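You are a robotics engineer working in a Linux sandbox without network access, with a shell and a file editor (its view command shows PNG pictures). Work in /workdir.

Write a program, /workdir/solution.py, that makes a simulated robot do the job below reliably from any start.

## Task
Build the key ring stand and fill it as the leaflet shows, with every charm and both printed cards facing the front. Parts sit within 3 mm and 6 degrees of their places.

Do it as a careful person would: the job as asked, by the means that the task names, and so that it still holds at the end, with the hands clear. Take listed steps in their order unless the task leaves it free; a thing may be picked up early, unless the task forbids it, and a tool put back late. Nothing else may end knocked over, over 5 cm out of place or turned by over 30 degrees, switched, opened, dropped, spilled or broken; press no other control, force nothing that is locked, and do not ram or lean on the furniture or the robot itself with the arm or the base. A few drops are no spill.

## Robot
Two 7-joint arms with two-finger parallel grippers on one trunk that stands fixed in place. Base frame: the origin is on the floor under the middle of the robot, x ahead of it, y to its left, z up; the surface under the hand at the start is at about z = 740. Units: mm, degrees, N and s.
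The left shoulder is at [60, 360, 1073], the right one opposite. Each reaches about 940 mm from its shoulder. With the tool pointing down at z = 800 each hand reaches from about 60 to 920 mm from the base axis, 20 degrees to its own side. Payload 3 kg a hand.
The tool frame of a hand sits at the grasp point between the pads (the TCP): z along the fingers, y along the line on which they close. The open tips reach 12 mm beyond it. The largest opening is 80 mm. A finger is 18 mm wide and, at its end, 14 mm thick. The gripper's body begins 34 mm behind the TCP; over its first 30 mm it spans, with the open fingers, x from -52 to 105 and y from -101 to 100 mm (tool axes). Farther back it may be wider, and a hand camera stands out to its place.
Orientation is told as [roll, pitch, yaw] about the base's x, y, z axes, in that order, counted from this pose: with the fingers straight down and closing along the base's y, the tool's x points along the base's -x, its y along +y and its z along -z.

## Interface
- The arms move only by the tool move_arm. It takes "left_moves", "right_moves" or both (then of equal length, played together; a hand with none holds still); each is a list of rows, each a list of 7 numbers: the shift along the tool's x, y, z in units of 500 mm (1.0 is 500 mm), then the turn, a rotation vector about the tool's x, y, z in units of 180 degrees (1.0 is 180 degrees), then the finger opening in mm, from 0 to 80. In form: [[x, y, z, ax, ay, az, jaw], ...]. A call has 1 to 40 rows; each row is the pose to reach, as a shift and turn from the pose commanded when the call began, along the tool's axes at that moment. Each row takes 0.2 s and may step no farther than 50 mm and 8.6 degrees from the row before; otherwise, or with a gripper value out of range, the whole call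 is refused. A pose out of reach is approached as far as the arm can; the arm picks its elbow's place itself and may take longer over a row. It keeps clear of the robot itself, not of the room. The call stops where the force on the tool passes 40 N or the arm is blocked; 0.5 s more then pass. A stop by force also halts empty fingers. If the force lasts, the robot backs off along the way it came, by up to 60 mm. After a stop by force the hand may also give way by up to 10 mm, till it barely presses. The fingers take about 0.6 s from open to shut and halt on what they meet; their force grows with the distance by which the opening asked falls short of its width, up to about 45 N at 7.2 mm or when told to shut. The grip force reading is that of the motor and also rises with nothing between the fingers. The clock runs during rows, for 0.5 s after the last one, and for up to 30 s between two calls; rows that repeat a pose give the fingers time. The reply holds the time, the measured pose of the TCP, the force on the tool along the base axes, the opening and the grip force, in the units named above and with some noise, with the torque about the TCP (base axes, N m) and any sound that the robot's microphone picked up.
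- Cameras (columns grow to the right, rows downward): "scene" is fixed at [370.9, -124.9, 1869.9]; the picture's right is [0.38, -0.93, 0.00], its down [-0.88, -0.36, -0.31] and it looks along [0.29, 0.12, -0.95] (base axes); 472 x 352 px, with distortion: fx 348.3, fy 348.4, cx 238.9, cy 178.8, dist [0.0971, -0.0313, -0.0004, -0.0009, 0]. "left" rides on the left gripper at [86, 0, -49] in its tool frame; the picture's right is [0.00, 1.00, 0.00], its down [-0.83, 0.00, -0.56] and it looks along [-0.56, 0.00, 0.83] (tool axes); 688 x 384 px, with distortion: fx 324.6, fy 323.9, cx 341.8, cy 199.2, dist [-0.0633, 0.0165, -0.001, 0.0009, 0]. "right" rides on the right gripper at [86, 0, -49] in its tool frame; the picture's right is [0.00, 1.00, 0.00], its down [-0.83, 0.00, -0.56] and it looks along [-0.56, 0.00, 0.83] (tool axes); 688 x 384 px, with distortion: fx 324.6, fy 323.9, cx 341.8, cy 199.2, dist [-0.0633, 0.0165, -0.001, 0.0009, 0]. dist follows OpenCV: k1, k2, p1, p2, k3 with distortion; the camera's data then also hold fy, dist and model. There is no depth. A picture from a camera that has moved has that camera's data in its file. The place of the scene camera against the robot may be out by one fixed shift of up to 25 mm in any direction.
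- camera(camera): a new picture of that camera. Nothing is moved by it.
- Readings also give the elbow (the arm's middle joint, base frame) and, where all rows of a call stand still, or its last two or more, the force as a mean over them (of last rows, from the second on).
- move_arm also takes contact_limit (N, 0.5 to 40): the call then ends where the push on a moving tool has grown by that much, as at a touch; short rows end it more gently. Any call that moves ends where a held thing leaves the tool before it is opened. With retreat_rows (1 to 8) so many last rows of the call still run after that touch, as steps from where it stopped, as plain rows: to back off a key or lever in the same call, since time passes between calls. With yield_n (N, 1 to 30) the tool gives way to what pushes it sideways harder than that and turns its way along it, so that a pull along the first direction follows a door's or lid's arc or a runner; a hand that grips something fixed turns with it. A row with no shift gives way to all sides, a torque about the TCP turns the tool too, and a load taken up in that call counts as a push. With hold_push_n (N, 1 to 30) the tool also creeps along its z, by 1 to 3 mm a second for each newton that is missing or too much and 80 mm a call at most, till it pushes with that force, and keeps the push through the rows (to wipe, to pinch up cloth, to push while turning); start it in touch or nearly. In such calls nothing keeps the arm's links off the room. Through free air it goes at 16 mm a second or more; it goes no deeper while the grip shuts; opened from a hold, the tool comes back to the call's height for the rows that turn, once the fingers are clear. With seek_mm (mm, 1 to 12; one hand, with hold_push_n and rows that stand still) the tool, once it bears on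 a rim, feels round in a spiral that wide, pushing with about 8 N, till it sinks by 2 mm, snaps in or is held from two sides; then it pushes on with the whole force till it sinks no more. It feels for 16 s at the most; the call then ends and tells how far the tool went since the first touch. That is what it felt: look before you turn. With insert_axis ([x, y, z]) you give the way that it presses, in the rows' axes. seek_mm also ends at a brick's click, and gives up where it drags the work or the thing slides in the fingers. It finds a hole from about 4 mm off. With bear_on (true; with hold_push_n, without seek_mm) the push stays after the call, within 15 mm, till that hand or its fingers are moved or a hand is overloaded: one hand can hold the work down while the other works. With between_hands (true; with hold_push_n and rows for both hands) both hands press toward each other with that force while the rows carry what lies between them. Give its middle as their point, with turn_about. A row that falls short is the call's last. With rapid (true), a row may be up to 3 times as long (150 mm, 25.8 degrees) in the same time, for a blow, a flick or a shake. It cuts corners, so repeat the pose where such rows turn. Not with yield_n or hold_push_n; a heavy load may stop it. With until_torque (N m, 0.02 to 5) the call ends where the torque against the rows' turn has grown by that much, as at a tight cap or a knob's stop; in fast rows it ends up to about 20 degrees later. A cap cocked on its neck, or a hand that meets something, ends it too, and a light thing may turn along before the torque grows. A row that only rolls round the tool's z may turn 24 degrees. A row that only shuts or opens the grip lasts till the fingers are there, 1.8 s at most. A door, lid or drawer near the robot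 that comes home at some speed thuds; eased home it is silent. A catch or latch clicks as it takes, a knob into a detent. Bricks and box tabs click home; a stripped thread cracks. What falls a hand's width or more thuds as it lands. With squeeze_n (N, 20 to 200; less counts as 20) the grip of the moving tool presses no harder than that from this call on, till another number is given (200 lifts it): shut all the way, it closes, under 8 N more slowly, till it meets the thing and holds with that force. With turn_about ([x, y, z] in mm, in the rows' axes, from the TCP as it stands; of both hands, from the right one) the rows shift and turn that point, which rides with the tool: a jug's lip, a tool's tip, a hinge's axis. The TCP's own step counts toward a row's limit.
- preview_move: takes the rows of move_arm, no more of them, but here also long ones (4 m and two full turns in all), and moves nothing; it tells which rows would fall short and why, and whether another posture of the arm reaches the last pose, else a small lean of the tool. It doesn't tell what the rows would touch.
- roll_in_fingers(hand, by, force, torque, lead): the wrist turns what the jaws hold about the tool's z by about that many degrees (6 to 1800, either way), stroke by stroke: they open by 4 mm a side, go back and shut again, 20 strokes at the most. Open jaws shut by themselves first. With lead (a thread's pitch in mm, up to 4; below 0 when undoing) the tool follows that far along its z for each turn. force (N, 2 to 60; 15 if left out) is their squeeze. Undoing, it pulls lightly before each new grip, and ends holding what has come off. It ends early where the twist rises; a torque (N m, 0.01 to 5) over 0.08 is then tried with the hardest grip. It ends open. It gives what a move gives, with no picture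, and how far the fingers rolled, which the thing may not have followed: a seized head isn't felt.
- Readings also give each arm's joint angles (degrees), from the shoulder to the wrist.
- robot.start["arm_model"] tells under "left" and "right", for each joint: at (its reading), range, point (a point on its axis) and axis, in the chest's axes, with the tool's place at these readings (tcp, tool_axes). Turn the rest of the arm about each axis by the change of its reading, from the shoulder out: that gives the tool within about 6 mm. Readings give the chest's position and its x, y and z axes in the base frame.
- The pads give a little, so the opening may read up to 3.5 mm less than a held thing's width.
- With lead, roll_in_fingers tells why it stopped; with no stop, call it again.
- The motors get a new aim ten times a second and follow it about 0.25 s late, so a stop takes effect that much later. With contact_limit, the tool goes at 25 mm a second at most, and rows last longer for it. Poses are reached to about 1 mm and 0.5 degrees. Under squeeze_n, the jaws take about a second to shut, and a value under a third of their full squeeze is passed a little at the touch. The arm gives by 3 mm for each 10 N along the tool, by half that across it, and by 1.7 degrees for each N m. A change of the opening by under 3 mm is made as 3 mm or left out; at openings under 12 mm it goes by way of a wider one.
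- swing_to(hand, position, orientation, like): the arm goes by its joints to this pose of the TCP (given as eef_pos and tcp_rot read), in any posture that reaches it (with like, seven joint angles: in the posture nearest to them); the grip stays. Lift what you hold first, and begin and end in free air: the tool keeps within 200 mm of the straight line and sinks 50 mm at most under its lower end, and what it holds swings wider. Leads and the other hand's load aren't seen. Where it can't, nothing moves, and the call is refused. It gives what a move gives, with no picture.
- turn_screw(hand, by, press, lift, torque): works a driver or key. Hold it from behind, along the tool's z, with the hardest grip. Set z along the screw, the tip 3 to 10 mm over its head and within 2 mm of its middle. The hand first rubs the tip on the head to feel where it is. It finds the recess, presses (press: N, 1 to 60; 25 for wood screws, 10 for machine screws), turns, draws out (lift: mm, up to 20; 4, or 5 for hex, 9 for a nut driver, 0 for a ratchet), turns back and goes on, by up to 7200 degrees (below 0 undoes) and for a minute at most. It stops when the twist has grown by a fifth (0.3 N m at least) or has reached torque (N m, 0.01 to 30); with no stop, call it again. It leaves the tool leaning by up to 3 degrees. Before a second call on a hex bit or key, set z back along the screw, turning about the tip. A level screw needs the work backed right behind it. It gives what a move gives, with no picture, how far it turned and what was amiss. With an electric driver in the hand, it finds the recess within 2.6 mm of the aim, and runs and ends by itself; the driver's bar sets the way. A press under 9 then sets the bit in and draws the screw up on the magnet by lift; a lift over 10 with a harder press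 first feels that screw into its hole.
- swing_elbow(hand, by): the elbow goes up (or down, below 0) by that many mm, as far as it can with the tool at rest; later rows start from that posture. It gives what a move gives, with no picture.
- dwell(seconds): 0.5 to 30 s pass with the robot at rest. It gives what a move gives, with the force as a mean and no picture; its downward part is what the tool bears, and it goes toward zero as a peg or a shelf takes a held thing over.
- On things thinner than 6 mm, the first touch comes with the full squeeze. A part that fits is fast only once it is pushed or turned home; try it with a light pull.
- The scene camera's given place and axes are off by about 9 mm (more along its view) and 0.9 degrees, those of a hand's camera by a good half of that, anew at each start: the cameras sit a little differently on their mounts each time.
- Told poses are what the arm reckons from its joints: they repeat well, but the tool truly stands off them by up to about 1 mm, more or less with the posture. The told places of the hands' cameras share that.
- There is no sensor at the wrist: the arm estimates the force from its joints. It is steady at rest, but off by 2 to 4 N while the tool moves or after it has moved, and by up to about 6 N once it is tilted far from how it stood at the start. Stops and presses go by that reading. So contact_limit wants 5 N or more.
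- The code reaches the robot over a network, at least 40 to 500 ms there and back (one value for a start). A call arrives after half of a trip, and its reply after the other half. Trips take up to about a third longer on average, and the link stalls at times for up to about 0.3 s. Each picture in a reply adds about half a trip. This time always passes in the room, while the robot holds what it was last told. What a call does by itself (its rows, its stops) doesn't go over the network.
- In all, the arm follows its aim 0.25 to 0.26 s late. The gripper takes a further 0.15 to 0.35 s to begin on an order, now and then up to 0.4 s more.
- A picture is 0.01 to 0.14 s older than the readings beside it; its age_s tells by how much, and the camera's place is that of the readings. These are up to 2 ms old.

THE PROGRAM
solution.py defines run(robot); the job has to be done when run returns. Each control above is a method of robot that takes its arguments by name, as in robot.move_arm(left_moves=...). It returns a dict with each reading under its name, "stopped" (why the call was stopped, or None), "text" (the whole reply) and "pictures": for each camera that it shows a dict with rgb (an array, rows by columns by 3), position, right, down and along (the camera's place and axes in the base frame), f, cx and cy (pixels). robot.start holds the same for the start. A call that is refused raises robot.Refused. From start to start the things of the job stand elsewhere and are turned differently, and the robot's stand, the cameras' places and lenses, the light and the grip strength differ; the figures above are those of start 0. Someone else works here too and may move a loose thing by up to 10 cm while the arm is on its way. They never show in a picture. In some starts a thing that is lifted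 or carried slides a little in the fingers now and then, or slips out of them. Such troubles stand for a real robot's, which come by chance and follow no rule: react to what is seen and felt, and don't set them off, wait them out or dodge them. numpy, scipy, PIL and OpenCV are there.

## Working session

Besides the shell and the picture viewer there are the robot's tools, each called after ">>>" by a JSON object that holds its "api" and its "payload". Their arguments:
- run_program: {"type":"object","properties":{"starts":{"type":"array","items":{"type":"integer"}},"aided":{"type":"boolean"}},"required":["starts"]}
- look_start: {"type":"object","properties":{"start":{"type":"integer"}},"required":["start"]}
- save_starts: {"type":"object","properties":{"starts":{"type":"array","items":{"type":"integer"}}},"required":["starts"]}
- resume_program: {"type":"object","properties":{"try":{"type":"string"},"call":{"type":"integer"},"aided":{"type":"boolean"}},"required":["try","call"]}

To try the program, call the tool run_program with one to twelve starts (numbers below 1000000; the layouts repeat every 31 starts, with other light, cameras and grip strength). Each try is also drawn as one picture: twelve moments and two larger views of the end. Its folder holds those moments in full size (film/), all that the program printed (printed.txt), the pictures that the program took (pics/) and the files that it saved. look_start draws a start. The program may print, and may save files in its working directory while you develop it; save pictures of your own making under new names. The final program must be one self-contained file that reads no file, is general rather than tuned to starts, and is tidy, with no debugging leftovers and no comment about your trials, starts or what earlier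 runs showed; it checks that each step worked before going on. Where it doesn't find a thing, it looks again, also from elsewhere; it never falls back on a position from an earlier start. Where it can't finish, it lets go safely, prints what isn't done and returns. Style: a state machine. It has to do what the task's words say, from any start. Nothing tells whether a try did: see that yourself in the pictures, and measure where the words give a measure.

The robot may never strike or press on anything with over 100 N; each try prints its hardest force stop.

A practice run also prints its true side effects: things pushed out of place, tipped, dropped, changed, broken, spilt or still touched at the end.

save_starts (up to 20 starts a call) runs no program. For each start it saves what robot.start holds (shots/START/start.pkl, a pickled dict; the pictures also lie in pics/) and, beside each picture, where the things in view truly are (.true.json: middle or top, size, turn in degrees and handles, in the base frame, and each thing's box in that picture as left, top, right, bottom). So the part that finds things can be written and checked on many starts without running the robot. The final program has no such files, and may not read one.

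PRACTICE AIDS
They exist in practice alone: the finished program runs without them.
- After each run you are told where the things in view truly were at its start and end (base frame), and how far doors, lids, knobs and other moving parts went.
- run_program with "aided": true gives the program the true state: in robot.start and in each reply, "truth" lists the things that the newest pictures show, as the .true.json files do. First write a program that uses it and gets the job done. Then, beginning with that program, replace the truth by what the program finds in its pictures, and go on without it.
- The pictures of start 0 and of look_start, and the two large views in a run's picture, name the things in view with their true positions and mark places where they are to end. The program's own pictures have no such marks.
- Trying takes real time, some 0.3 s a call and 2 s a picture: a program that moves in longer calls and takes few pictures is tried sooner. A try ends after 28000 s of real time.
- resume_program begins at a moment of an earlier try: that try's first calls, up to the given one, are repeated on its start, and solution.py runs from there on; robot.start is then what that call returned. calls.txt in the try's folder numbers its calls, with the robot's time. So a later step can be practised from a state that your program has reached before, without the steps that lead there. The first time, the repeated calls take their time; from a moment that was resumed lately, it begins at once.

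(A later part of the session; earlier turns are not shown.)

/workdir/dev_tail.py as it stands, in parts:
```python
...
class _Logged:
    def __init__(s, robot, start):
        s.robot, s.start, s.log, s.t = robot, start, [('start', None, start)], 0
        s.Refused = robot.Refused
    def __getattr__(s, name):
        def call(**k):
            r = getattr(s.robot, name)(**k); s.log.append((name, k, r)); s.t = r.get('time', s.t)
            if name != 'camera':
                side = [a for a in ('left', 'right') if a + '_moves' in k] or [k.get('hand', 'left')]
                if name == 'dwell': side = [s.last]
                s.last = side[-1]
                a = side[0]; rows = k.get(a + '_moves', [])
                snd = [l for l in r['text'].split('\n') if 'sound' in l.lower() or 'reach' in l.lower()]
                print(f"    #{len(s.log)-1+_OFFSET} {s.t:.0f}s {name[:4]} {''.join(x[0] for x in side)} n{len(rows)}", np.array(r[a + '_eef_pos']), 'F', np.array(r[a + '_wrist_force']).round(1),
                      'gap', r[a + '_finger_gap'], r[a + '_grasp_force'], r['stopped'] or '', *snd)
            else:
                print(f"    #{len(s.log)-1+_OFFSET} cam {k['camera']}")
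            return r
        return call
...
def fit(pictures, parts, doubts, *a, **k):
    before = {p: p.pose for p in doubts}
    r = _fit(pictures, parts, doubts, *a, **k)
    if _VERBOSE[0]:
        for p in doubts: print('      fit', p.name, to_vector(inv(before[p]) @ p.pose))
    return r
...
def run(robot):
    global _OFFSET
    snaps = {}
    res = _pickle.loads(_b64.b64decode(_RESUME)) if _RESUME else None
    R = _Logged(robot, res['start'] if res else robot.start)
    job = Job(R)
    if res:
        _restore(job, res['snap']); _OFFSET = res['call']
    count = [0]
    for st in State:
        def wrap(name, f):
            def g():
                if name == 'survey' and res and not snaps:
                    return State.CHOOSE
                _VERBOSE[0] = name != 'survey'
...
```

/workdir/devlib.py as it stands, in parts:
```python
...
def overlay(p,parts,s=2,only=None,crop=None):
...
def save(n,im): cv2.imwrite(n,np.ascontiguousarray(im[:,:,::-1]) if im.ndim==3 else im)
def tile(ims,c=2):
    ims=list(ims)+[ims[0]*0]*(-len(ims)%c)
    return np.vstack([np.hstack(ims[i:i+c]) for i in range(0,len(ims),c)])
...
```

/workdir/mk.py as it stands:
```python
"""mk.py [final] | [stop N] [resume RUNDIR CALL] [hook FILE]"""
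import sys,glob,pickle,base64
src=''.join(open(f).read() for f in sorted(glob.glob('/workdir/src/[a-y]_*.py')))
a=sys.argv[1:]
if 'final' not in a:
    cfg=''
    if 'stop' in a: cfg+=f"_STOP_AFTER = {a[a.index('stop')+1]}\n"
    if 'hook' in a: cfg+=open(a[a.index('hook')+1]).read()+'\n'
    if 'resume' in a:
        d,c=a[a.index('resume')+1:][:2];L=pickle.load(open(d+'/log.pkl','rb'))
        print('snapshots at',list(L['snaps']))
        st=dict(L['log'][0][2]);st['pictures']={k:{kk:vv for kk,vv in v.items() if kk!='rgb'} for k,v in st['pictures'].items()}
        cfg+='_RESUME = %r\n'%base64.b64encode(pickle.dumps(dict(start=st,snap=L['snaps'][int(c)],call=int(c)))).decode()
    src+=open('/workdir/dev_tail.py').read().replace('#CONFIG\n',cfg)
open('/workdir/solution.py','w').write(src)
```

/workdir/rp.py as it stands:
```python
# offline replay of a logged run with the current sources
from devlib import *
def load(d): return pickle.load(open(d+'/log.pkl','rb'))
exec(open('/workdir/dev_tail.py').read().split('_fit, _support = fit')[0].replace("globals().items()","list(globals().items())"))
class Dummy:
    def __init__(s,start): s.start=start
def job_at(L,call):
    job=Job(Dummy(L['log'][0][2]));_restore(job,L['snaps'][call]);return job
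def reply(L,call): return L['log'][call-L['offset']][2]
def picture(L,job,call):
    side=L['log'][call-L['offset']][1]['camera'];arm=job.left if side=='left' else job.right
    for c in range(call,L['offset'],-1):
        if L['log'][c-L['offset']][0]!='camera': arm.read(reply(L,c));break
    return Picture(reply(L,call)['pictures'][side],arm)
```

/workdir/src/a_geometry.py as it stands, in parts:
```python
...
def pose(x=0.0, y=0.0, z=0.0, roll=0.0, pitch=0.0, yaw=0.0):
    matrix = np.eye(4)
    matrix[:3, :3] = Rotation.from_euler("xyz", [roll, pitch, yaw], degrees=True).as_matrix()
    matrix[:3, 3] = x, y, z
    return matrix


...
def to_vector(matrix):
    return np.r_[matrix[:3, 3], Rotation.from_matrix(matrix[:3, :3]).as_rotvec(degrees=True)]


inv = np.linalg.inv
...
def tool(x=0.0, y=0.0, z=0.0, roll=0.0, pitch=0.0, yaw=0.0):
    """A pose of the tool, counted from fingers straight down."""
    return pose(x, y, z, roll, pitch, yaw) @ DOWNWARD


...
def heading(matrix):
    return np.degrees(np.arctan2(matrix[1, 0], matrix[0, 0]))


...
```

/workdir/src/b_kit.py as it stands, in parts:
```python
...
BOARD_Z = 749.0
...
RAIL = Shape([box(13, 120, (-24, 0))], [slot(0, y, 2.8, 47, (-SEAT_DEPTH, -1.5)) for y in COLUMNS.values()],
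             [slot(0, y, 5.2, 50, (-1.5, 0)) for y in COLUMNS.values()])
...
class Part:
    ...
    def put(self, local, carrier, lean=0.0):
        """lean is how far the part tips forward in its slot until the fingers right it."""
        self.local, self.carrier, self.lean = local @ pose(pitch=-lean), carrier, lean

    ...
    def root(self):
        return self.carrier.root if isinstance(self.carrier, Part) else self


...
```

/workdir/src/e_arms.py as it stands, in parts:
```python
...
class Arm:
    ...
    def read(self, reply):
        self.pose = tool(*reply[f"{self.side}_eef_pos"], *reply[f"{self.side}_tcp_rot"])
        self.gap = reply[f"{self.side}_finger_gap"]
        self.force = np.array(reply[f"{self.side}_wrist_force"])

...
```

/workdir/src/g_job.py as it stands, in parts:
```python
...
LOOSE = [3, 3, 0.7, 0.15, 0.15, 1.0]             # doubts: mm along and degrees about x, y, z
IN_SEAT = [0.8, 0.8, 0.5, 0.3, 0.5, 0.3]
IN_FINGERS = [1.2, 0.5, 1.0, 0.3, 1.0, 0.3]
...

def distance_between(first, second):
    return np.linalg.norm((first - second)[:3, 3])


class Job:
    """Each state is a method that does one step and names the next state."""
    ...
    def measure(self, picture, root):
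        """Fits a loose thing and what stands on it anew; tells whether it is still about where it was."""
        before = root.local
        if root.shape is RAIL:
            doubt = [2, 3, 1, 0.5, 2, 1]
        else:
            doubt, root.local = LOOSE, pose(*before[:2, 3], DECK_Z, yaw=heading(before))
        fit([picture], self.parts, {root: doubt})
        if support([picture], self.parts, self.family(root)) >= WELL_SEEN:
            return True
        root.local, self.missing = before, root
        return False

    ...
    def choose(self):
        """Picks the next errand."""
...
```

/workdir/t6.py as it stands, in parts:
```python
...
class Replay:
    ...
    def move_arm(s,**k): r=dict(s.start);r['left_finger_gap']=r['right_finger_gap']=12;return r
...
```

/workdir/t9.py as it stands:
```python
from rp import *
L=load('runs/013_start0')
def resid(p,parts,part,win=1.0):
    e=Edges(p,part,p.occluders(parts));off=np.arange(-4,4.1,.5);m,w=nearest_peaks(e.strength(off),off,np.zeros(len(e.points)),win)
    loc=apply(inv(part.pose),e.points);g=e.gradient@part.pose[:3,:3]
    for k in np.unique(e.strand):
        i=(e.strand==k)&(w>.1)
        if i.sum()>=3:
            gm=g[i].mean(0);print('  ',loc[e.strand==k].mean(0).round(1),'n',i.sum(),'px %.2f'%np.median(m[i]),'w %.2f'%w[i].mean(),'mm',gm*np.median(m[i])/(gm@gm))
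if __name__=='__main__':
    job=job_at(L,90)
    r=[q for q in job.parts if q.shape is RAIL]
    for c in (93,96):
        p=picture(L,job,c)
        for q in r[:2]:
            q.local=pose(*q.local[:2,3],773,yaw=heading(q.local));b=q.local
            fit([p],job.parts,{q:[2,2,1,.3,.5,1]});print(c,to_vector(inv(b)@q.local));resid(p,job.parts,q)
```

```bash
cd /workdir && python - <<'E'
s=open('dev_tail.py').read()
s=s.replace("""np.array(r[a + '_eef_pos']), 'F',""","""np.array(r[a + '_eef_pos']), 'e', s.err(a, r), 'F',""")
s=s.replace("""    def __getattr__(s, name):
        def call""","""    def err(s, a, r):
        arm = getattr(s.job, a); T = tool(*r[a + '_eef_pos'], *r[a + '_tcp_rot'])
        return np.r_[(T - arm.aim)[:3, 3], to_vector(T @ inv(arm.aim))[3:]].round(1)
    def __getattr__(s, name):
        def call""")
s=s.replace("    job = Job(R)\n","    job = R.job = Job(R)\n")
s=s.replace("s.robot, s.start, s.log, s.t = robot, start, [('start', None, start)], 0","s.robot, s.start, s.log, s.t, s.last = robot, start, [('start', None, start)], 0, 'left'")
open('dev_tail.py','w').write(s)
g=open('src/g_job.py').read()
old=g[g.index("        before = root.local\n        if root.shape is RAIL:"):g.index("        fit([picture], self.parts, {root: doubt})")]
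new='''        before = root.local
        if root.shape is RAIL and tilt(before) > 4:
            doubt = ON_AN_EDGE
        else:
            doubt, root.local = LOOSE, pose(*before[:2, 3], resting_height(root), yaw=heading(before))
'''
g=g.replace(old,new)
g=g.replace("IN_SEAT = [","ON_AN_EDGE = [2, 3, 1, 0.5, 2, 1]\nIN_SEAT = [")
g=g.replace('''def distance_between(''','''def tilt(matrix):
    return np.degrees(np.arccos(np.clip(matrix[2, 2], -1, 1)))


def resting_height(part):
    return BOARD_Z - min(low[2] for low, _ in part.shape.bulk)


def distance_between(''')
open('src/g_job.py','w').write(g)
E
python mk.py
```

```text
(no output)
```

>>> {"api": "run_program", "payload": {"starts": [0]}}

```text
start 0: the program ran to its end; ended at 139 s after 89 calls; force stops 0; side effects: di post is still touched; picture: runs/014_start0/film.png
truly, at the start (base frame, mm): key ring stand base middle [711.0, -22.0, 759.0], turned 81.0 degrees; stepped side middle [795.0, -230.0, 802.0], turned -90.0 degrees; stepped side middle [795.0, -300.0, 802.0], turned -90.0 degrees; slotted rail middle [533.0, -331.0, 757.0], turned 90.0 degrees; slotted rail middle [629.0, -325.0, 761.0], turned -90.0 degrees; slotted rail middle [686.0, -325.0, 761.0], turned -90.0 degrees; carded pig key ring middle [659.0, 238.0, 791.0], turned -90.0 degrees; carded pig key ring middle [584.0, 302.0, 791.0], turned -90.0 degrees; carded pig key ring middle [734.0, 366.0, 791.0], turned -90.0 degrees; carded bear key ring middle [584.0, 174.0, 791.0], turned -90.0 degrees; carded bear key ring middle [734.0, 238.0, 791.0], turned -90.0 degrees; carded bear key ring middle [659.0, 366.0, 791.0], turned -90.0 degrees; carded cat key ring middle [584.0, 366.0, 791.0],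 turned -90.0 degrees; carded cat key ring middle [659.0, 174.0, 791.0], turned -90.0 degrees; carded cat key ring middle [734.0, 302.0, 791.0], turned -90.0 degrees; carded frog key ring middle [659.0, 302.0, 791.0], turned -90.0 degrees
truly, at the end (base frame, mm): key ring stand base middle [664.0, -7.0, 759.0], turned -88.0 degrees; stepped side middle [662.0, 78.0, 802.0], turned -89.0 degrees; stepped side middle [795.0, -300.0, 802.0], turned -90.0 degrees; slotted rail middle [533.0, -331.0, 757.0], turned 90.0 degrees; slotted rail middle [629.0, -325.0, 761.0], turned -90.0 degrees; slotted rail middle [686.0, -325.0, 761.0], turned -90.0 degrees; carded pig key ring middle [659.0, 238.0, 791.0], turned -90.0 degrees; carded pig key ring middle [584.0, 302.0, 791.0], turned -90.0 degrees; carded pig key ring middle [734.0, 366.0, 791.0], turned -90.0 degrees; carded bear key ring middle [583.0, 174.0, 791.0], turned -90.0 degrees; carded bear key ring middle [734.0, 238.0, 791.0], turned -90.0 degrees; carded bear key ring middle [659.0, 366.0, 791.0], turned -90.0 degrees; carded cat key ring middle [584.0, 366.0, 791.0], turned -90.0 degrees; carded cat key ring middle [658.0, 174.0, 791.0], turned -90.0 degrees; carded cat key ring middle [734.0, 302.0, 791.0], turned -90.0 degrees; carded frog key ring middle [659.0, 302.0, 791.0], turned -90.0 degrees
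30.2 949.1] e [ 0.1  0.2  3.8  0.1 -0.1 -0.1] F [-2.4 -1.3  5. ] gap 15.6 45.0 
    #72 116s move r n1 [748.7 -30.  952.7] e [ 0.   0.4 -0.6 -0.  -0.2 -0.1] F [ 0.1 -0.1 -0.5] gap 15.6 44.6 
    #73 117s move r n1 [746.4 -29.8 953.5] e [-0.1  0.7  0.7  0.1 -0.2 -0.1] F [ 1.1 -0.6 -0.4] gap 15.6 44.4 
    #74 119s move r n5 [746.9 -30.5 948.9] e [ 0.3  0.6  3.6  0.  -0.1 -0.1] F [-1.2 -1.3  6. ] gap 15.6 44.8 
    #75 120s move r n1 [746.7 -30.6 954.5] e [ 0.1  0.5  1.2  0.1 -0.2 -0.1] F [-0.6 -0.7 -0.8] gap 15.6 45.1 
    #76 122s move r n1 [746.9 -29.3 953.3] e [-0.5 -0.1  0.5  0.1 -0.2 -0.1] F [-0.1 -0.4 -0.4] gap 15.6 45.4 
    #77 123s move r n5 [747.8 -29.1 949.4] e [ 0.1  0.1  4.1  0.1 -0.2 -0.1] F [-1.4 -0.9  3.9] gap 15.6 45.0 
    #78 124s move r n1 [748.  -29.1 954.1] e [ 0.3  0.1  0.8 -0.  -0.2 -0.1] F [-0.1 -0.5 -0.4] gap 15.6 44.8 
    #79 126s move r n1 [747.8 -31.4 952.4] e [ 0.3  0.4 -0.4  0.1 -0.2 -0.1] F [ 0.  -0.5 -0.7] gap 15.6 45.1 
    #80 127s move r n5 [747.4 -31.8 949.1] e [ 0.2  0.3  3.8  0.1 -0.1 -0.1] F [-1.3 -2.   4.7] gap 15.6 44.6 
    #81 128s move r n1 [747.1 -31.1 953.6] e [-0.1  1.   0.3 -0.  -0.2 -0.1] F [-0.4 -0.5 -0.8] gap 15.6 44.9 
    #82 129s move r n1 [748.6 -30.4 953.6] e [-0.6  0.1  0.8  0.1 -0.2 -0.1] F [-0.7 -0.5 -0.7] gap 15.6 44.7 
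    #83 131s move r n5 [749.9 -30.1 949.2] e [ 0.2  0.4  3.9  0.  -0.1 -0.1] F [-1.4 -2.5  5.7] gap 15.6 45.6 
    #84 132s move r n1 [750.  -30.1 953.1] e [ 0.3  0.4 -0.2  0.1 -0.2 -0.1] F [-1.1 -0.3  0. ] gap 15.6 44.4 
    #85 132s move r n1 [746.1 -29.3 952.9] e [ 0.5  1.3  0.1  0.1 -0.2 -0.1] F [-0.3 -0.9 -0.3] gap 15.6 45.0 
    #86 134s move r n5 [745.8 -30.7 949.3] e [ 0.5  0.6  4.   0.1 -0.1 -0.1] F [-1.4 -1.7  5.4] gap 15.6 44.9 
    #87 135s move r n1 [745.7 -30.6 953.3] e [ 0.4  0.7 -0.  -0.  -0.2 -0.1] F [-0.4 -1.1 -0.5] gap 15.6 44.6 
set_in: the post does not go in
  [finish]
    #88 136s move l n1 [ 439.5  380.1 1060. ] e [-0.5  0.1  0.  -0.1 -0.1 -0.1] F [-1.4  0.1  0.3] gap 14.4 0.0 
    #89 139s move r n13 [ 440.1 -380.  1060.3] e [ 0.1  0.   0.3 -0.1 -0.2 -0. ] F [-1.3 -0.1 -0.2] gap 15.6 44.7 
not done: right side, post, rail 1, rail 2, rail 3, sign, price card, yellow key ring in row 1, blue key ring in row 1, red key ring in row 1, white key ring in row 1, red key ring in row 2, red key ring in row 3, white key ring in row 3, white key ring in row 2, blue key ring in row 2, blue key ring in row 3, yellow key ring in row 3, yellow key ring in row 2
END 139.2
```

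```bash
cd /workdir && sed -n '27,98p' runs/014_start0/printed.txt | cut -c1-130; python - <<'E'
from rp import *
L=load('runs/014_start0');print(list(L['snaps']));k=max(L['snaps']);job=job_at(L,k);job.choose();pl=job.plan
cams=[i for i in range(k+1,len(L['log'])) if L['log'][i][0]=='camera']
p=picture(L,job,cams[0]);job.measure(p,pl.part.root);A=overlay(p,job.parts)
p=picture(L,job,cams[1]);pl.part.put(inv(pl.grip),pl.arm.grasp);job.measure(p,job.base);fit([p],job.parts,{pl.arm.grasp:IN_FINGERS})
save('v/a.png',tile([A,overlay(p,job.parts)],1))
E
```

```text
  [choose]
PLAN @25 right side -> left side [-2.  0. 40.  0.  0.]
  [take]
    #26 39s move l n21 [ 439.3  379.7 1059.7] e [-0.7 -0.3 -0.3 -0.1 -0.2  0.1] F [-1.3  0.3  0.3] gap 14.4 0.2 
    #27 45s move r n22 [ 792.8 -230.1  839.6] e [0.  0.9 0.1 0.2 0.1 0.1] F [-0.6 -1.6  0.8] gap 24.0 0.1 
    #28 46s dwel r n0 [ 792.8 -230.4  839.4] e [ 0.   0.6 -0.1  0.2  0.1  0.1] F [-0.8 -1.5  0.8] gap 24.0 0.0 
    #29 cam right
      fit parts holder [ 0.36  0.46  0.67 -0.    0.06 -0.07]
      support parts holder 0.87
      fit side [ 0.   -0.02  0.18 -0.03 -0.15 -0.01]
      support side 0.91
    #30 48s move r n5 [ 793.2 -230.2  809.4] e [ 0.   0.4 -0.4  0.2  0.2  0.2] F [-0.6 -1.7  0.8] gap 24.0 0.2 
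    #31 49s move r n1 [ 793.2 -230.   809.4] e [ 0.   0.6 -0.4 -0.2 -0.   0.2] F [-0.1 -1.1  0.7] gap 8.4 45.5 
    #32 51s move r n4 [ 793.  -230.1  832.2] e [-0.2  0.5  0.4 -0.3 -0.   0.2] F [-0.1 -0.9 -1.5] gap 8.4 45.1 
  [set_in]
    #33 57s move r n25 [ 699.4 -106.1  831. ] e [-0.4  1.   0.3 -0.   0.1 -0. ] F [-0.7 -0.7  0.2] gap 8.4 45.0 
    #34 58s dwel r n0 [ 699.7 -106.5  830.7] e [-0.1  0.6  0.  -0.   0.1 -0. ] F [-0.7 -0.3 -0.4] gap 8.4 45.8 
    #35 cam right
      fit base [-0.39  0.03  0.16 -0.07 -0.09  0.04]
      support base 0.92
      fit grasp [ 0.13  0.07  0.11  0.1  -0.04  0.09]
    #36 59s move r n1 [ 699.9 -106.4  823. ] e [-0.3  0.8 -0.2  0.  -0.1 -0.1] F [-0.6 -1.4  0.4] gap 8.4 44.6 
    #37 61s move r n5 [ 700.  -107.6  819.3] e [-0.5  0.1  3.6 -0.1 -0.1 -0.2] F [-4.2 -1.2  7.3] gap 8.4 45.4 
    #38 62s move r n1 [ 700.  -107.3  823.2] e [-0.5  0.4 -0.5  0.   0.  -0.1] F [-0.4 -2.2 -0.4] gap 8.4 44.5 
    #39 63s move r n1 [ 699.6 -106.3  823.6] e [ 0.2  0.7  0.4  0.  -0.1 -0.1] F [-0.3 -1.8 -0.3] gap 8.4 44.6 
    #40 64s move r n5 [ 699.2 -107.2  815.4] e [ 0.   0.3 -0.3  0.  -0.1 -0.1] F [-1.   0.   0.3] gap 8.4 44.8 
    #41 66s move r n5 [ 699.6 -106.9  809.6] e [ 0.4  0.6  3.4  0.   0.  -0.1] F [-3.2 -1.7  5.7] gap 8.4 45.5 
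    #42 67s move r n1 [ 699.1 -107.1  809.8] e [-0.1  0.4  0.5  0.1 -0.1 -0.1] F [ 0.5  1.1 -0.2] gap 8.4 45.4 
    #43 68s move r n1 [ 699.  -107.   809.5] e [-0.2  0.5  0.2  0.1 -0.1 -0. ] F [-1.4 -0.2 -0.2] gap 24.4 0.0 
    #44 69s move r n3 [ 698.9 -107.3  839.3] e [-0.3  0.2  0.   0.1 -0.1 -0.1] F [-1.3 -0.3  0.2] gap 24.4 0.1 
  [check]
    #45 70s dwel r n0 [ 698.8 -107.   839.7] e [-0.4  0.5  0.4  0.1 -0.1 -0.1] F [-0.9 -0.3  0.8] gap 24.4 0.0 
    #46 cam right
      fit base [ 1.06 -0.02  0.29 -0.01 -0.03 -0.11]
      support base 0.86
      fit side [-0.24 -0.06  0.63 -0.06 -0.09 -0.08]
      support side 0.9
left side is in
  [choose]
PLAN @46 right side -> drag [-2.  0. 40.  0.  0.]
  [take]
    #47 72s move r n1 [ 698.8 -107.   839.7] e [-0.4  0.   0.4  0.1 -0.   0.1] F [-0.8 -0.4  0.8] gap 24.4 0.1 
    #48 74s dwel r n0 [ 698.8 -107.   839.7] e [-0.4  0.   0.4  0.1 -0.   0.1] F [-0.9 -0.3  0.8] gap 24.4 0.1 
    #49 cam right
      fit base [ 0.   -0.01  0.23 -0.02 -0.04 -0.  ]
      support base 0.87
      fit side [-0.22 -0.01  0.44 -0.01  0.04 -0.03]
      support side 0.91
    #50 76s move r n5 [ 699.3 -106.5  810.2] e [-0.   0.5  0.6  0.1 -0.   0.2] F [-0.8 -1.1  0.9] gap 24.4 0.0 
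    #51 77s move r n1 [ 699.4 -106.6  810.2] e [ 0.1  0.4  0.6  0.1 -0.   0.2] F [-0.7 -1.   1. ] gap 8.4 45.3 
  [drag]
    #52 86s move r n40 [653.   47.7 810.3] e [-0.6  0.8  0.9  0.1  0.1  1. ] F [-3.  -1.7  2.8] gap 8.4 45.5 
    #53 88s move r n10 [660.4  77.8 810.1] e [ 2.6 -2.2  0.7 -0.1 -0.   0.2] F [ 2.9 -3.9  2.3] gap 8.4 44.9 
    #54 90s move r n1 [660.4  77.6 809.9] e [ 2.6 -2.4  0.5 -0.1  0.1  0.1] F [-0.8 -1.  -0.6] gap 23.6 0.2 
    #55 91s move r n3 [657.5  80.7 839.6] e [-0.3  0.7  0.2 -0.1  0.1  0.1] F [ 0.3 -0.5  0. ] gap 23.6 0.0 
    #56 92s dwel r n0 [657.4  80.7 839.3] e [-0.4  0.7 -0.1 -0.1  0.1  0.1] F [ 0.3 -0.6  0.1] gap 23.6 0.1 
    #57 cam right
      fit base [ 4.17 -2.4   0.25  0.   -0.08  1.17]
      support base 0.84
  [choose]
PLAN @57 right post -> post [  0. -25. 168.   0.  90.]
  [take]
    #58 97s move r n18 [ 770.4 -380.1  967.8] e [ 0.5  0.4  0.1 -0.1  0.1  0.3] F [-0.9 -0.9 -0.3] gap 29.6 0.1 
    #59 98s dwel r n0 [ 770.3 -379.9  968. ] e [ 0.4  0.6  0.3 -0.1  0.   0.3] F [-1. -1.  0.] gap 29.6 0.1 
    #60 cam right
      fit parts holder [ 0.17  0.02  0.56 -0.03  0.03  0.08]
      support parts holder 0.86
      fit post [-0.07  0.04  0.12 -0.    0.02 -0.03]
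      support post 0.94
    #61 100s move r n5 [ 770.2 -379.7  937. ] e [ 0.2  0.8 -0.7 -0.1  0.1  0.2] F [-0.3 -1.1  0.1] gap 29.6 0.0 
    #62 102s move r n1 [ 770.1 -379.8  938.2] e [ 0.1  0.7  0.5 -0.1  0.1  0.2] F [-0.8 -1.   0.3] gap 15.6 44.9 
    #63 103s move r n4 [ 770.  -379.8  959.7] e [-0.   0.7 -0.  -0.1  0.1  0.2] F [ 0.2 -0.9 -0.2] gap 15.6 44.8 
[25, 46, 57]
```

View /workdir/v/a.png

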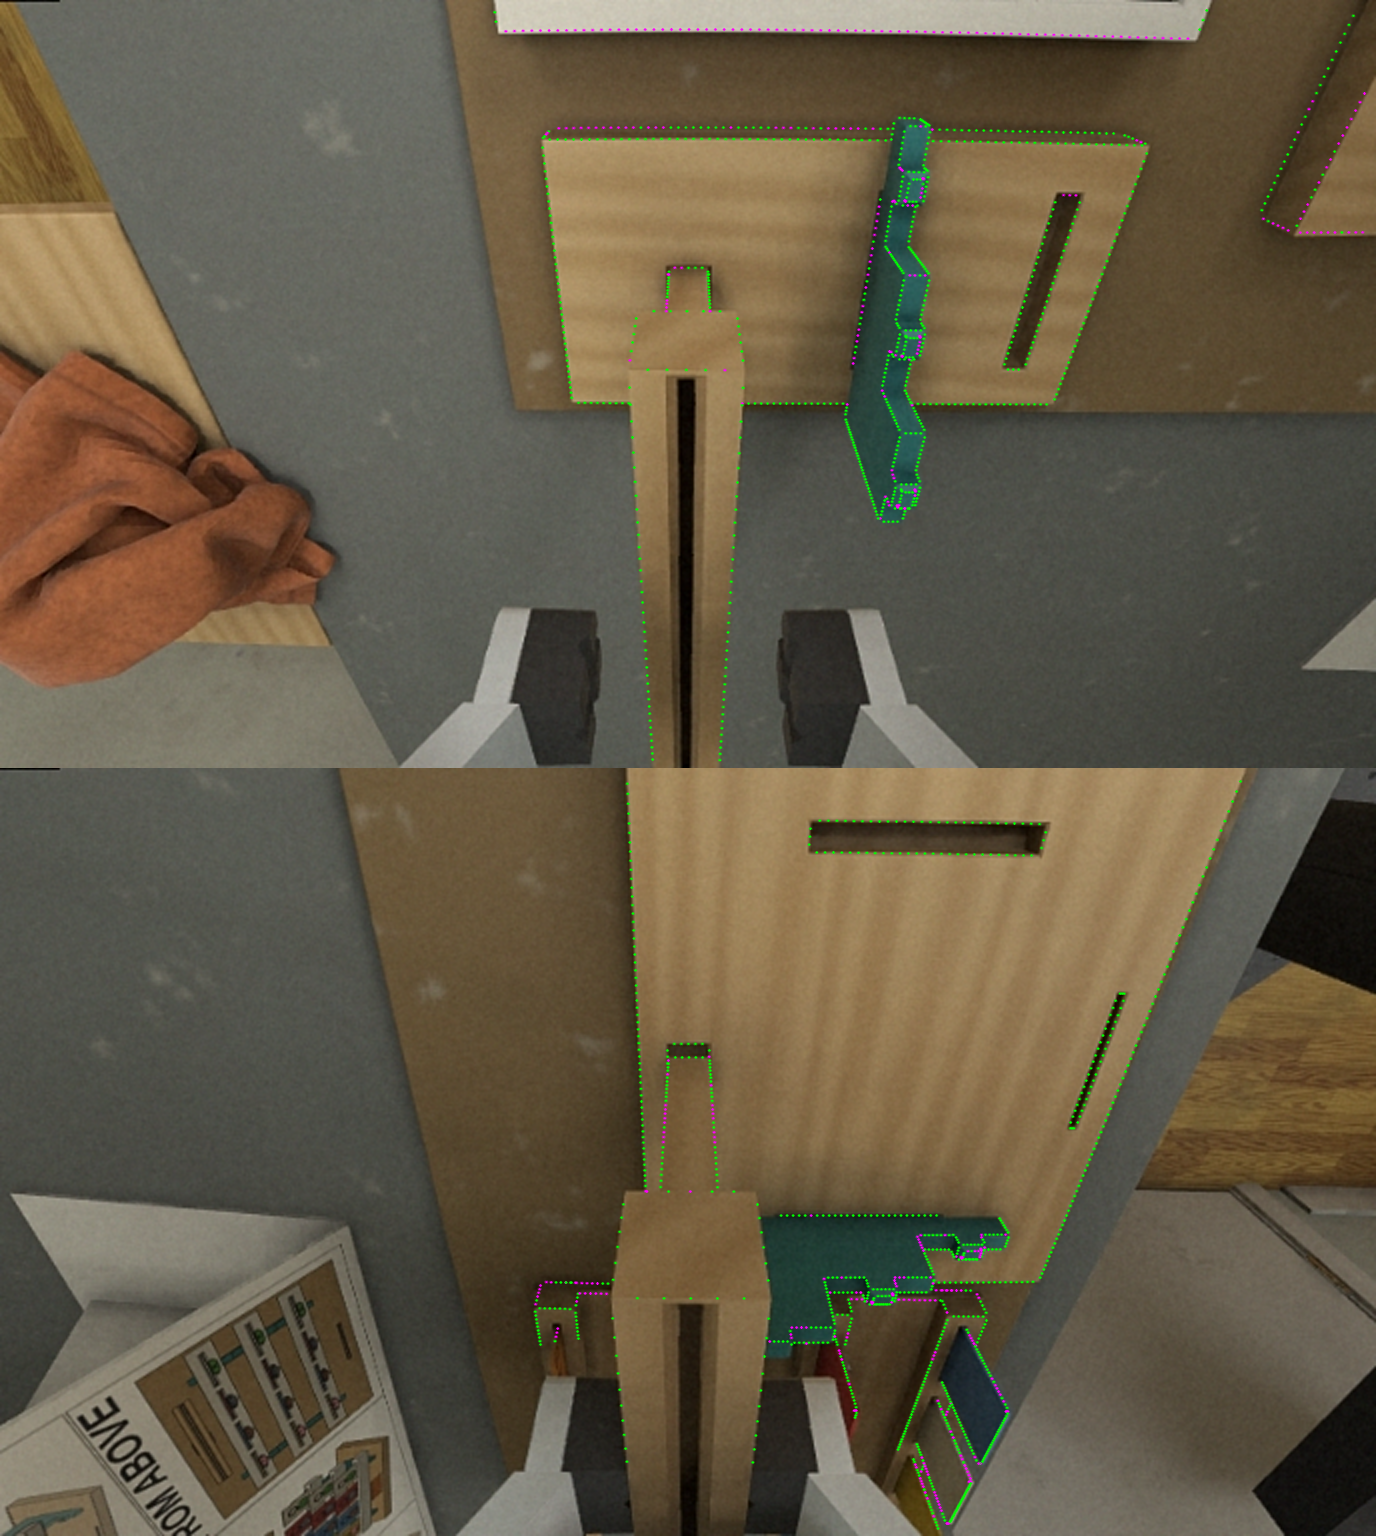

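```bash
cd /workdir && sed -n '99,112p' runs/014_start0/printed.txt | cut -c1-130
```

```text
  [set_in]
    #64 108s move r n19 [746.6 -30.1 959.9] e [ 0.2  0.6  0.1 -0.1 -0.1 -0.3] F [-0.4 -0.3  0.1] gap 15.6 44.9 
    #65 109s dwel r n0 [746.5 -30.2 959.6] e [ 0.1  0.5 -0.2 -0.1 -0.   0.2] F [-0.4 -1.1 -0.7] gap 15.6 45.0 
    #66 cam right
      fit base [ 0.48 -0.19  0.69  0.06  0.04  0.23]
      support base 0.89
      fit grasp [0.16 0.08 0.21 0.07 1.4  0.15]
    #67 110s move r n1 [746.7 -30.  953.1] e [-0.7  0.5  0.3  0.1 -0.2 -0.1] F [-1.  -0.5 -0.2] gap 15.6 45.2 
    #68 112s move r n5 [748.5 -30.8 949.2] e [ 0.6  0.1  3.9  0.1 -0.1 -0.1] F [-0.3 -2.2  5.4] gap 15.6 44.6 
    #69 113s move r n1 [747.6 -30.8 952.7] e [-0.3  0.1 -0.6 -0.1 -0.1 -0.1] F [-0.1  0.  -1.8] gap 15.6 44.7 
    #70 114s move r n1 [747.8 -30.7 953.1] e [-0.5 -0.2  0.3  0.1 -0.2 -0.1] F [-0.3  0.  -1.4] gap 15.6 44.9 
    #71 115s move r n5 [748.8 -30.2 949.1] e [ 0.1  0.2  3.8  0.1 -0.1 -0.1] F [-2.4 -1.3  5. ] gap 15.6 45.0 
    #72 116s move r n1 [748.7 -30.  952.7] e [ 0.   0.4 -0.6 -0.  -0.2 -0.1] F [ 0.1 -0.1 -0.5] gap 15.6 44.6 
    #73 117s move r n1 [746.4 -29.8 953.5] e [-0.1  0.7  0.7  0.1 -0.2 -0.1] F [ 1.1 -0.6 -0.4] gap 15.6 44.4 
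```

```bash
cd /workdir && cat > solution.py <<'E'
def run(robot):
    r=robot.move_arm(right_moves=[[0,0,0,0,0,0,0]]*3,hold_push_n=10,seek_mm=6)
    print(r['text']);print(list(r))
    r=robot.dwell(seconds=0.5);print(r['right_eef_pos'],r['right_wrist_force'],r['time'])
    r=robot.move_arm(right_moves=[[0,0,0,0,0,0,0]]);print(r['right_eef_pos'],r['right_wrist_force'],r['time'])
    r=robot.move_arm(right_moves=[[0,0,-2/500,0,0,0,0]]);print(r['right_eef_pos'],r['right_wrist_force'],r['time'])
E
```

```text
(no output)
```

>>> {"api": "resume_program", "payload": {"try": "runs/014_start0", "call": 69}}

```text
start 0: the program ran to its end; ended at 133 s after 4 calls; force stops 0; side effects: di post is still touched; picture: runs/015_start0/film.png
truly, at the start (base frame, mm): key ring stand base middle [711.0, -22.0, 759.0], turned 81.0 degrees; stepped side middle [795.0, -230.0, 802.0], turned -90.0 degrees; stepped side middle [795.0, -300.0, 802.0], turned -90.0 degrees; slotted rail middle [533.0, -331.0, 757.0], turned 90.0 degrees; slotted rail middle [629.0, -325.0, 761.0], turned -90.0 degrees; slotted rail middle [686.0, -325.0, 761.0], turned -90.0 degrees; carded pig key ring middle [659.0, 238.0, 791.0], turned -90.0 degrees; carded pig key ring middle [584.0, 302.0, 791.0], turned -90.0 degrees; carded pig key ring middle [734.0, 366.0, 791.0], turned -90.0 degrees; carded bear key ring middle [584.0, 174.0, 791.0], turned -90.0 degrees; carded bear key ring middle [734.0, 238.0, 791.0], turned -90.0 degrees; carded bear key ring middle [659.0, 366.0, 791.0], turned -90.0 degrees; carded cat key ring middle [584.0, 366.0, 791.0], turned -90.0 degrees; carded cat key ring middle [659.0, 174.0, 791.0], turned -90.0 degrees; carded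 cat key ring middle [734.0, 302.0, 791.0], turned -90.0 degrees; carded frog key ring middle [659.0, 302.0, 791.0], turned -90.0 degrees
truly, at the end (base frame, mm): key ring stand base middle [664.0, -7.0, 759.0], turned -88.0 degrees; stepped side middle [662.0, 78.0, 802.0], turned -89.0 degrees; stepped side middle [795.0, -300.0, 802.0], turned -90.0 degrees; slotted rail middle [533.0, -331.0, 757.0], turned 90.0 degrees; slotted rail middle [629.0, -325.0, 761.0], turned -90.0 degrees; slotted rail middle [686.0, -325.0, 761.0], turned -90.0 degrees; carded pig key ring middle [659.0, 238.0, 791.0], turned -90.0 degrees; carded pig key ring middle [584.0, 302.0, 791.0], turned -90.0 degrees; carded pig key ring middle [734.0, 366.0, 791.0], turned -90.0 degrees; carded bear key ring middle [583.0, 174.0, 791.0], turned -90.0 degrees; carded bear key ring middle [734.0, 238.0, 791.0], turned -90.0 degrees; carded bear key ring middle [659.0, 366.0, 791.0], turned -90.0 degrees; carded cat key ring middle [584.0, 366.0, 791.0], turned -90.0 degrees; carded cat key ring middle [658.0, 174.0, 791.0], turned -90.0 degrees; carded cat key ring middle [734.0, 302.0, 791.0], turned -90.0 degrees; carded frog key ring middle [659.0, 302.0, 791.0], turned -90.0 degrees
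time: 130.3
left_eef_pos: [439.3, 380.2, 1059.9]
left_tcp_rot: [-0.1, -0.2, -0.1]
left_wrist_force: [-0.8, 0.1, -0.3]
left_mean force: [-1.04, 0.88, 0.29]
left_moment: [0.16, 0.09, 0.12]
left_finger_gap: 14.4
left_grasp_force: 0.0
left_joint angles: [-33.2, -33.0, 28.2, 148.9, 17.1, 61.8, -17.3]
left_elbow: [-11.9, 266.9, 1378.1]
right_eef_pos: [752.6, -32.3, 947.6]
right_tcp_rot: [0.0, -2.2, 94.3]
right_wrist_force: [-0.8, 0.4, 6.8]
right_mean force: [-0.87, -1.76, 7.37]
right_moment: [0.44, 0.42, 0.16]
right_finger_gap: 15.6
right_grasp_force: 45.2
right_joint angles: [18.3, 48.1, 10.4, 64.9, -6.1, 66.8, -66.7]
right_elbow: [330.1, -255.1, 1223.0]
right joints allow a turn about the tool's z of: [200.0, -150.0]
the right tool went since the first touch: [4.3, -1.8, -1.6]
chest position: [0.1, -0.0, 1073.1]
chest axes: [[1.0, 0.0, 0.0001], [0.0, 1.0, 0.0], [-0.0001, 0.0, 1.0]]
['stopped', 'text', 'time', 'left_eef_pos', 'left_tcp_rot', 'left_wrist_force', 'left_mean force', 'left_moment', 'left_finger_gap', 'left_grasp_force', 'left_joint angles', 'left_elbow', 'right_eef_pos', 'right_tcp_rot', 'right_wrist_force', 'right_mean force', 'right_moment', 'right_finger_gap', 'right_grasp_force', 'right_joint angles', 'right_elbow', "right joints allow a turn about the tool's z of", 'the right tool went since the first touch', 'chest position', 'chest axes', 'pictures']
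[752.6, -32.7, 947.6] [-1.0, 0.0, 6.8] 131.5
[752.6, -32.8, 947.5] [-1.0, -0.2, 6.8] 132.4
[752.7, -32.5, 947.7] [-0.7, -0.1, 4.8] 133.3
```

```bash
cd /workdir && cat > t10.py <<'E'
from rp import *
from t9 import resid
L=load('runs/014_start0')
job=job_at(L,25);job.choose();pl=job.plan
p=picture(L,job,35);pl.part.put(inv(pl.grip),pl.arm.grasp);b=job.base.local;job.measure(p,job.base);print(to_vector(job.base.pose));resid(p,job.parts,job.base);resid(p,job.parts,pl.part)
A=overlay(p,job.parts)
job=job_at(L,46);p=picture(L,job,46);fit([p],job.parts,{job.base:LOOSE});print(to_vector(job.base.pose));resid(p,job.parts,job.base);resid(p,job.parts,job.seats[1].part)
save('v/a.png',tile([A,overlay(p,job.parts)],1))
E
python t10.py
```

```text
[711.59 -22.93 769.16   0.13  -0.11 171.05]
   [  84.3 -125.    -0. ] n 11 px -0.48 w 0.57 mm [-0.   -0.11  0.2 ]
   [ -5.9 125.   -0. ] n 54 px -0.10 w 0.77 mm [ 0.   -0.04 -0.01]
   [102.  -52.1  -0. ] n 48 px -0.35 w 0.69 mm [ 0.11 -0.    0.18]
   [ 27.5 -90.   -0. ] n 8 px 1.33 w 0.77 mm [-0.    0.3  -0.46]
   [ 18.8 -80.   -0. ] n 14 px 0.01 w 0.86 mm [ 0.  0. -0.]
   [ 40.5 -85.    0. ] n 3 px 0.32 w 0.77 mm [-0.11 -0.   -0.13]
   [82.  -8.5 -0. ] n 5 px 0.43 w 0.78 mm [ 0.    0.18 -0.15]
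   [82.   8.5 -0. ] n 5 px -0.12 w 0.88 mm [ 0.   -0.06  0.04]
   [73.5  0.  -0. ] n 5 px -0.25 w 0.87 mm [ 0.08 -0.    0.12]
   [90.5  0.  -0. ] n 5 px 0.80 w 0.81 mm [-0.25  0.   -0.4 ]
   [-86.4   1.5  -0. ] n 19 px 0.24 w 0.75 mm [-0.07  0.   -0.  ]
   [-46.7  -4.5  14. ] n 13 px 0.43 w 0.62 mm [-0.    0.12 -0.01]
   [-46.7   4.5  14. ] n 13 px 0.29 w 0.69 mm [-0.    0.08  0.  ]
   [-68.   0.   0.] n 4 px 0.44 w 0.81 mm [-0.12 -0.   -0.03]
   [-68.   0.  14.] n 4 px -0.24 w 0.69 mm [0.05 0.   0.02]
   [-68.   -4.5  10.5] n 3 px 1.06 w 0.63 mm [ 0.05  0.27 -0.  ]
   [-68.    4.5  10.5] n 3 px 0.23 w 0.79 mm [-0.01  0.06  0.  ]
   [-18.2  -4.5  42. ] n 5 px 0.54 w 0.75 mm [-0.    0.14 -0.01]
   [-18.2   4.5  42. ] n 5 px 0.60 w 0.67 mm [0.   0.16 0.01]
   [-24.   0.  42.] n 4 px -1.24 w 0.52 mm [0.18 0.   0.24]
   [-24.   -4.5  27.7] n 14 px 0.35 w 0.77 mm [0.01 0.1  0.  ]
   [-24.    4.5  27.7] n 14 px -0.03 w 0.79 mm [ 0.   -0.01 -0.  ]
   [-48.   -4.5  21. ] n 6 px 0.39 w 0.60 mm [ 0.    0.1  -0.01]
   [-48.    4.5  21. ] n 6 px 0.46 w 0.69 mm [0.   0.12 0.01]
   [-54.   0.  21.] n 4 px 0.27 w 0.69 mm [-0.06 -0.   -0.03]
   [-42.   0.  21.] n 4 px -0.41 w 0.41 mm [ 0.09 -0.    0.06]
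   [-54.   -4.5  17.5] n 3 px 0.45 w 0.66 mm [0.01 0.12 0.  ]
   [-54.    4.5  17.5] n 3 px 0.67 w 0.81 mm [-0.02  0.17 -0.  ]
   [-48.   -2.5  23. ] n 4 px 0.39 w 0.59 mm [-0.   0.1 -0. ]
   [-48.    2.5  23. ] n 3 px 0.53 w 0.23 mm [-0.    0.13  0.  ]
   [-52.   0.  23.] n 3 px 0.27 w 0.40 mm [-0.06  0.   -0.03]
   [-44.   0.  23.] n 3 px -0.09 w 0.61 mm [0.02 0.   0.01]
[710.54 -22.74 769.3    0.06  -0.02 170.94]
   [  78.3 -125.     0. ] n 15 px -0.57 w 0.65 mm [-0.   -0.14  0.24]
   [-14.8 125.    0. ] n 48 px -0.20 w 0.78 mm [-0.   -0.08 -0.03]
   [102.  -31.5   0. ] n 55 px 0.02 w 0.71 mm [-0.01  0.   -0.01]
   [ 20.2 -90.    0. ] n 13 px 1.09 w 0.75 mm [ 0.    0.27 -0.38]
   [ 13. -80.   0.] n 18 px -0.07 w 0.85 mm [ 0.   -0.02  0.02]
   [ 40.5 -85.    0. ] n 3 px -0.72 w 0.74 mm [0.28 0.   0.3 ]
   [82.  -8.5  0. ] n 5 px 0.30 w 0.78 mm [-0.    0.14 -0.1 ]
   [82.   8.5  0. ] n 5 px -0.01 w 0.88 mm [-0. -0.  0.]
   [73.5  0.   0. ] n 5 px 0.76 w 0.87 mm [-0.27  0.   -0.36]
   [90.5  0.   0. ] n 5 px -0.28 w 0.81 mm [ 0.1  -0.    0.14]
   [-88.  -30.7   0. ] n 3 px 0.02 w 0.75 mm [ 0.  0. -0.]
   [-86.4   0.    0. ] n 20 px -1.17 w 0.51 mm [ 0.35 -0.    0.02]
   [-46.   -4.5  14. ] n 14 px 0.22 w 0.73 mm [-0.    0.08 -0.  ]
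   [-46.    4.5  14. ] n 14 px -0.09 w 0.65 mm [-0.   -0.03 -0.  ]
   [-68.   0.  14.] n 4 px 0.19 w 0.70 mm [-0.06  0.   -0.01]
   [-4.1 -4.5 42. ] n 13 px 0.02 w 0.69 mm [ 0.    0.01 -0.  ]
   [-4.1  4.5 42. ] n 13 px 0.05 w 0.72 mm [-0.    0.02  0.  ]
   [-24.   0.  42.] n 4 px -0.54 w 0.70 mm [ 0.14 -0.    0.11]
   [-24.   -4.5  27.7] n 14 px -0.03 w 0.58 mm [-0.   -0.01 -0.  ]
   [-24.    4.5  27.7] n 14 px -0.27 w 0.67 mm [ 0.01 -0.1   0.  ]
   [24.  -4.5 54.4] n 13 px 0.03 w 0.77 mm [0.   0.01 0.  ]
   [24.   4.5 54.4] n 13 px -0.15 w 0.78 mm [ 0.   -0.06  0.  ]
   [-48.   -4.5  21. ] n 6 px 0.11 w 0.67 mm [ 0.    0.04 -0.  ]
   [-48.    4.5  21. ] n 6 px 0.23 w 0.62 mm [0.   0.08 0.  ]
   [-54.   0.  21.] n 4 px 0.34 w 0.71 mm [-0.1  -0.   -0.04]
   [-54.   -4.5  17.5] n 3 px -0.27 w 0.54 mm [-0.01 -0.09 -0.  ]
   [-54.    4.5  17.5] n 3 px 0.40 w 0.74 mm [-0.02  0.14 -0.  ]
   [ 0.  -4.5 49. ] n 6 px -0.23 w 0.74 mm [-0.   -0.08  0.01]
   [ 0.   4.5 49. ] n 6 px 0.24 w 0.81 mm [0.   0.08 0.  ]
   [-6.  0. 49.] n 4 px -0.35 w 0.29 mm [ 0.08 -0.    0.09]
   [-6.  -4.5 45.5] n 3 px -0.19 w 0.76 mm [-0.   -0.07 -0.  ]
   [-6.   4.5 45.5] n 3 px 0.23 w 0.80 mm [-0.    0.08  0.  ]
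   [-48.   -2.5  23. ] n 4 px 0.08 w 0.61 mm [ 0.    0.03 -0.  ]
   [-48.    2.5  23. ] n 4 px 1.02 w 0.18 mm [0.   0.34 0.01]
   [-52.   0.  23.] n 3 px 0.14 w 0.52 mm [-0.04 -0.   -0.02]
   [-44.   0.  23.] n 3 px 0.27 w 0.50 mm [-0.08 -0.   -0.04]
   [-52.   -2.5  22. ] n 3 px -0.84 w 0.35 mm [-0.02 -0.28 -0.  ]
   [ 0.  -2.5 51. ] n 4 px -0.10 w 0.40 mm [ 0.   -0.04  0.  ]
   [ 0.   2.5 51. ] n 4 px 0.26 w 0.27 mm [-0.    0.09  0.  ]
   [ 4.  0. 51.] n 3 px -1.01 w 0.45 mm [0.21 0.   0.28]
```

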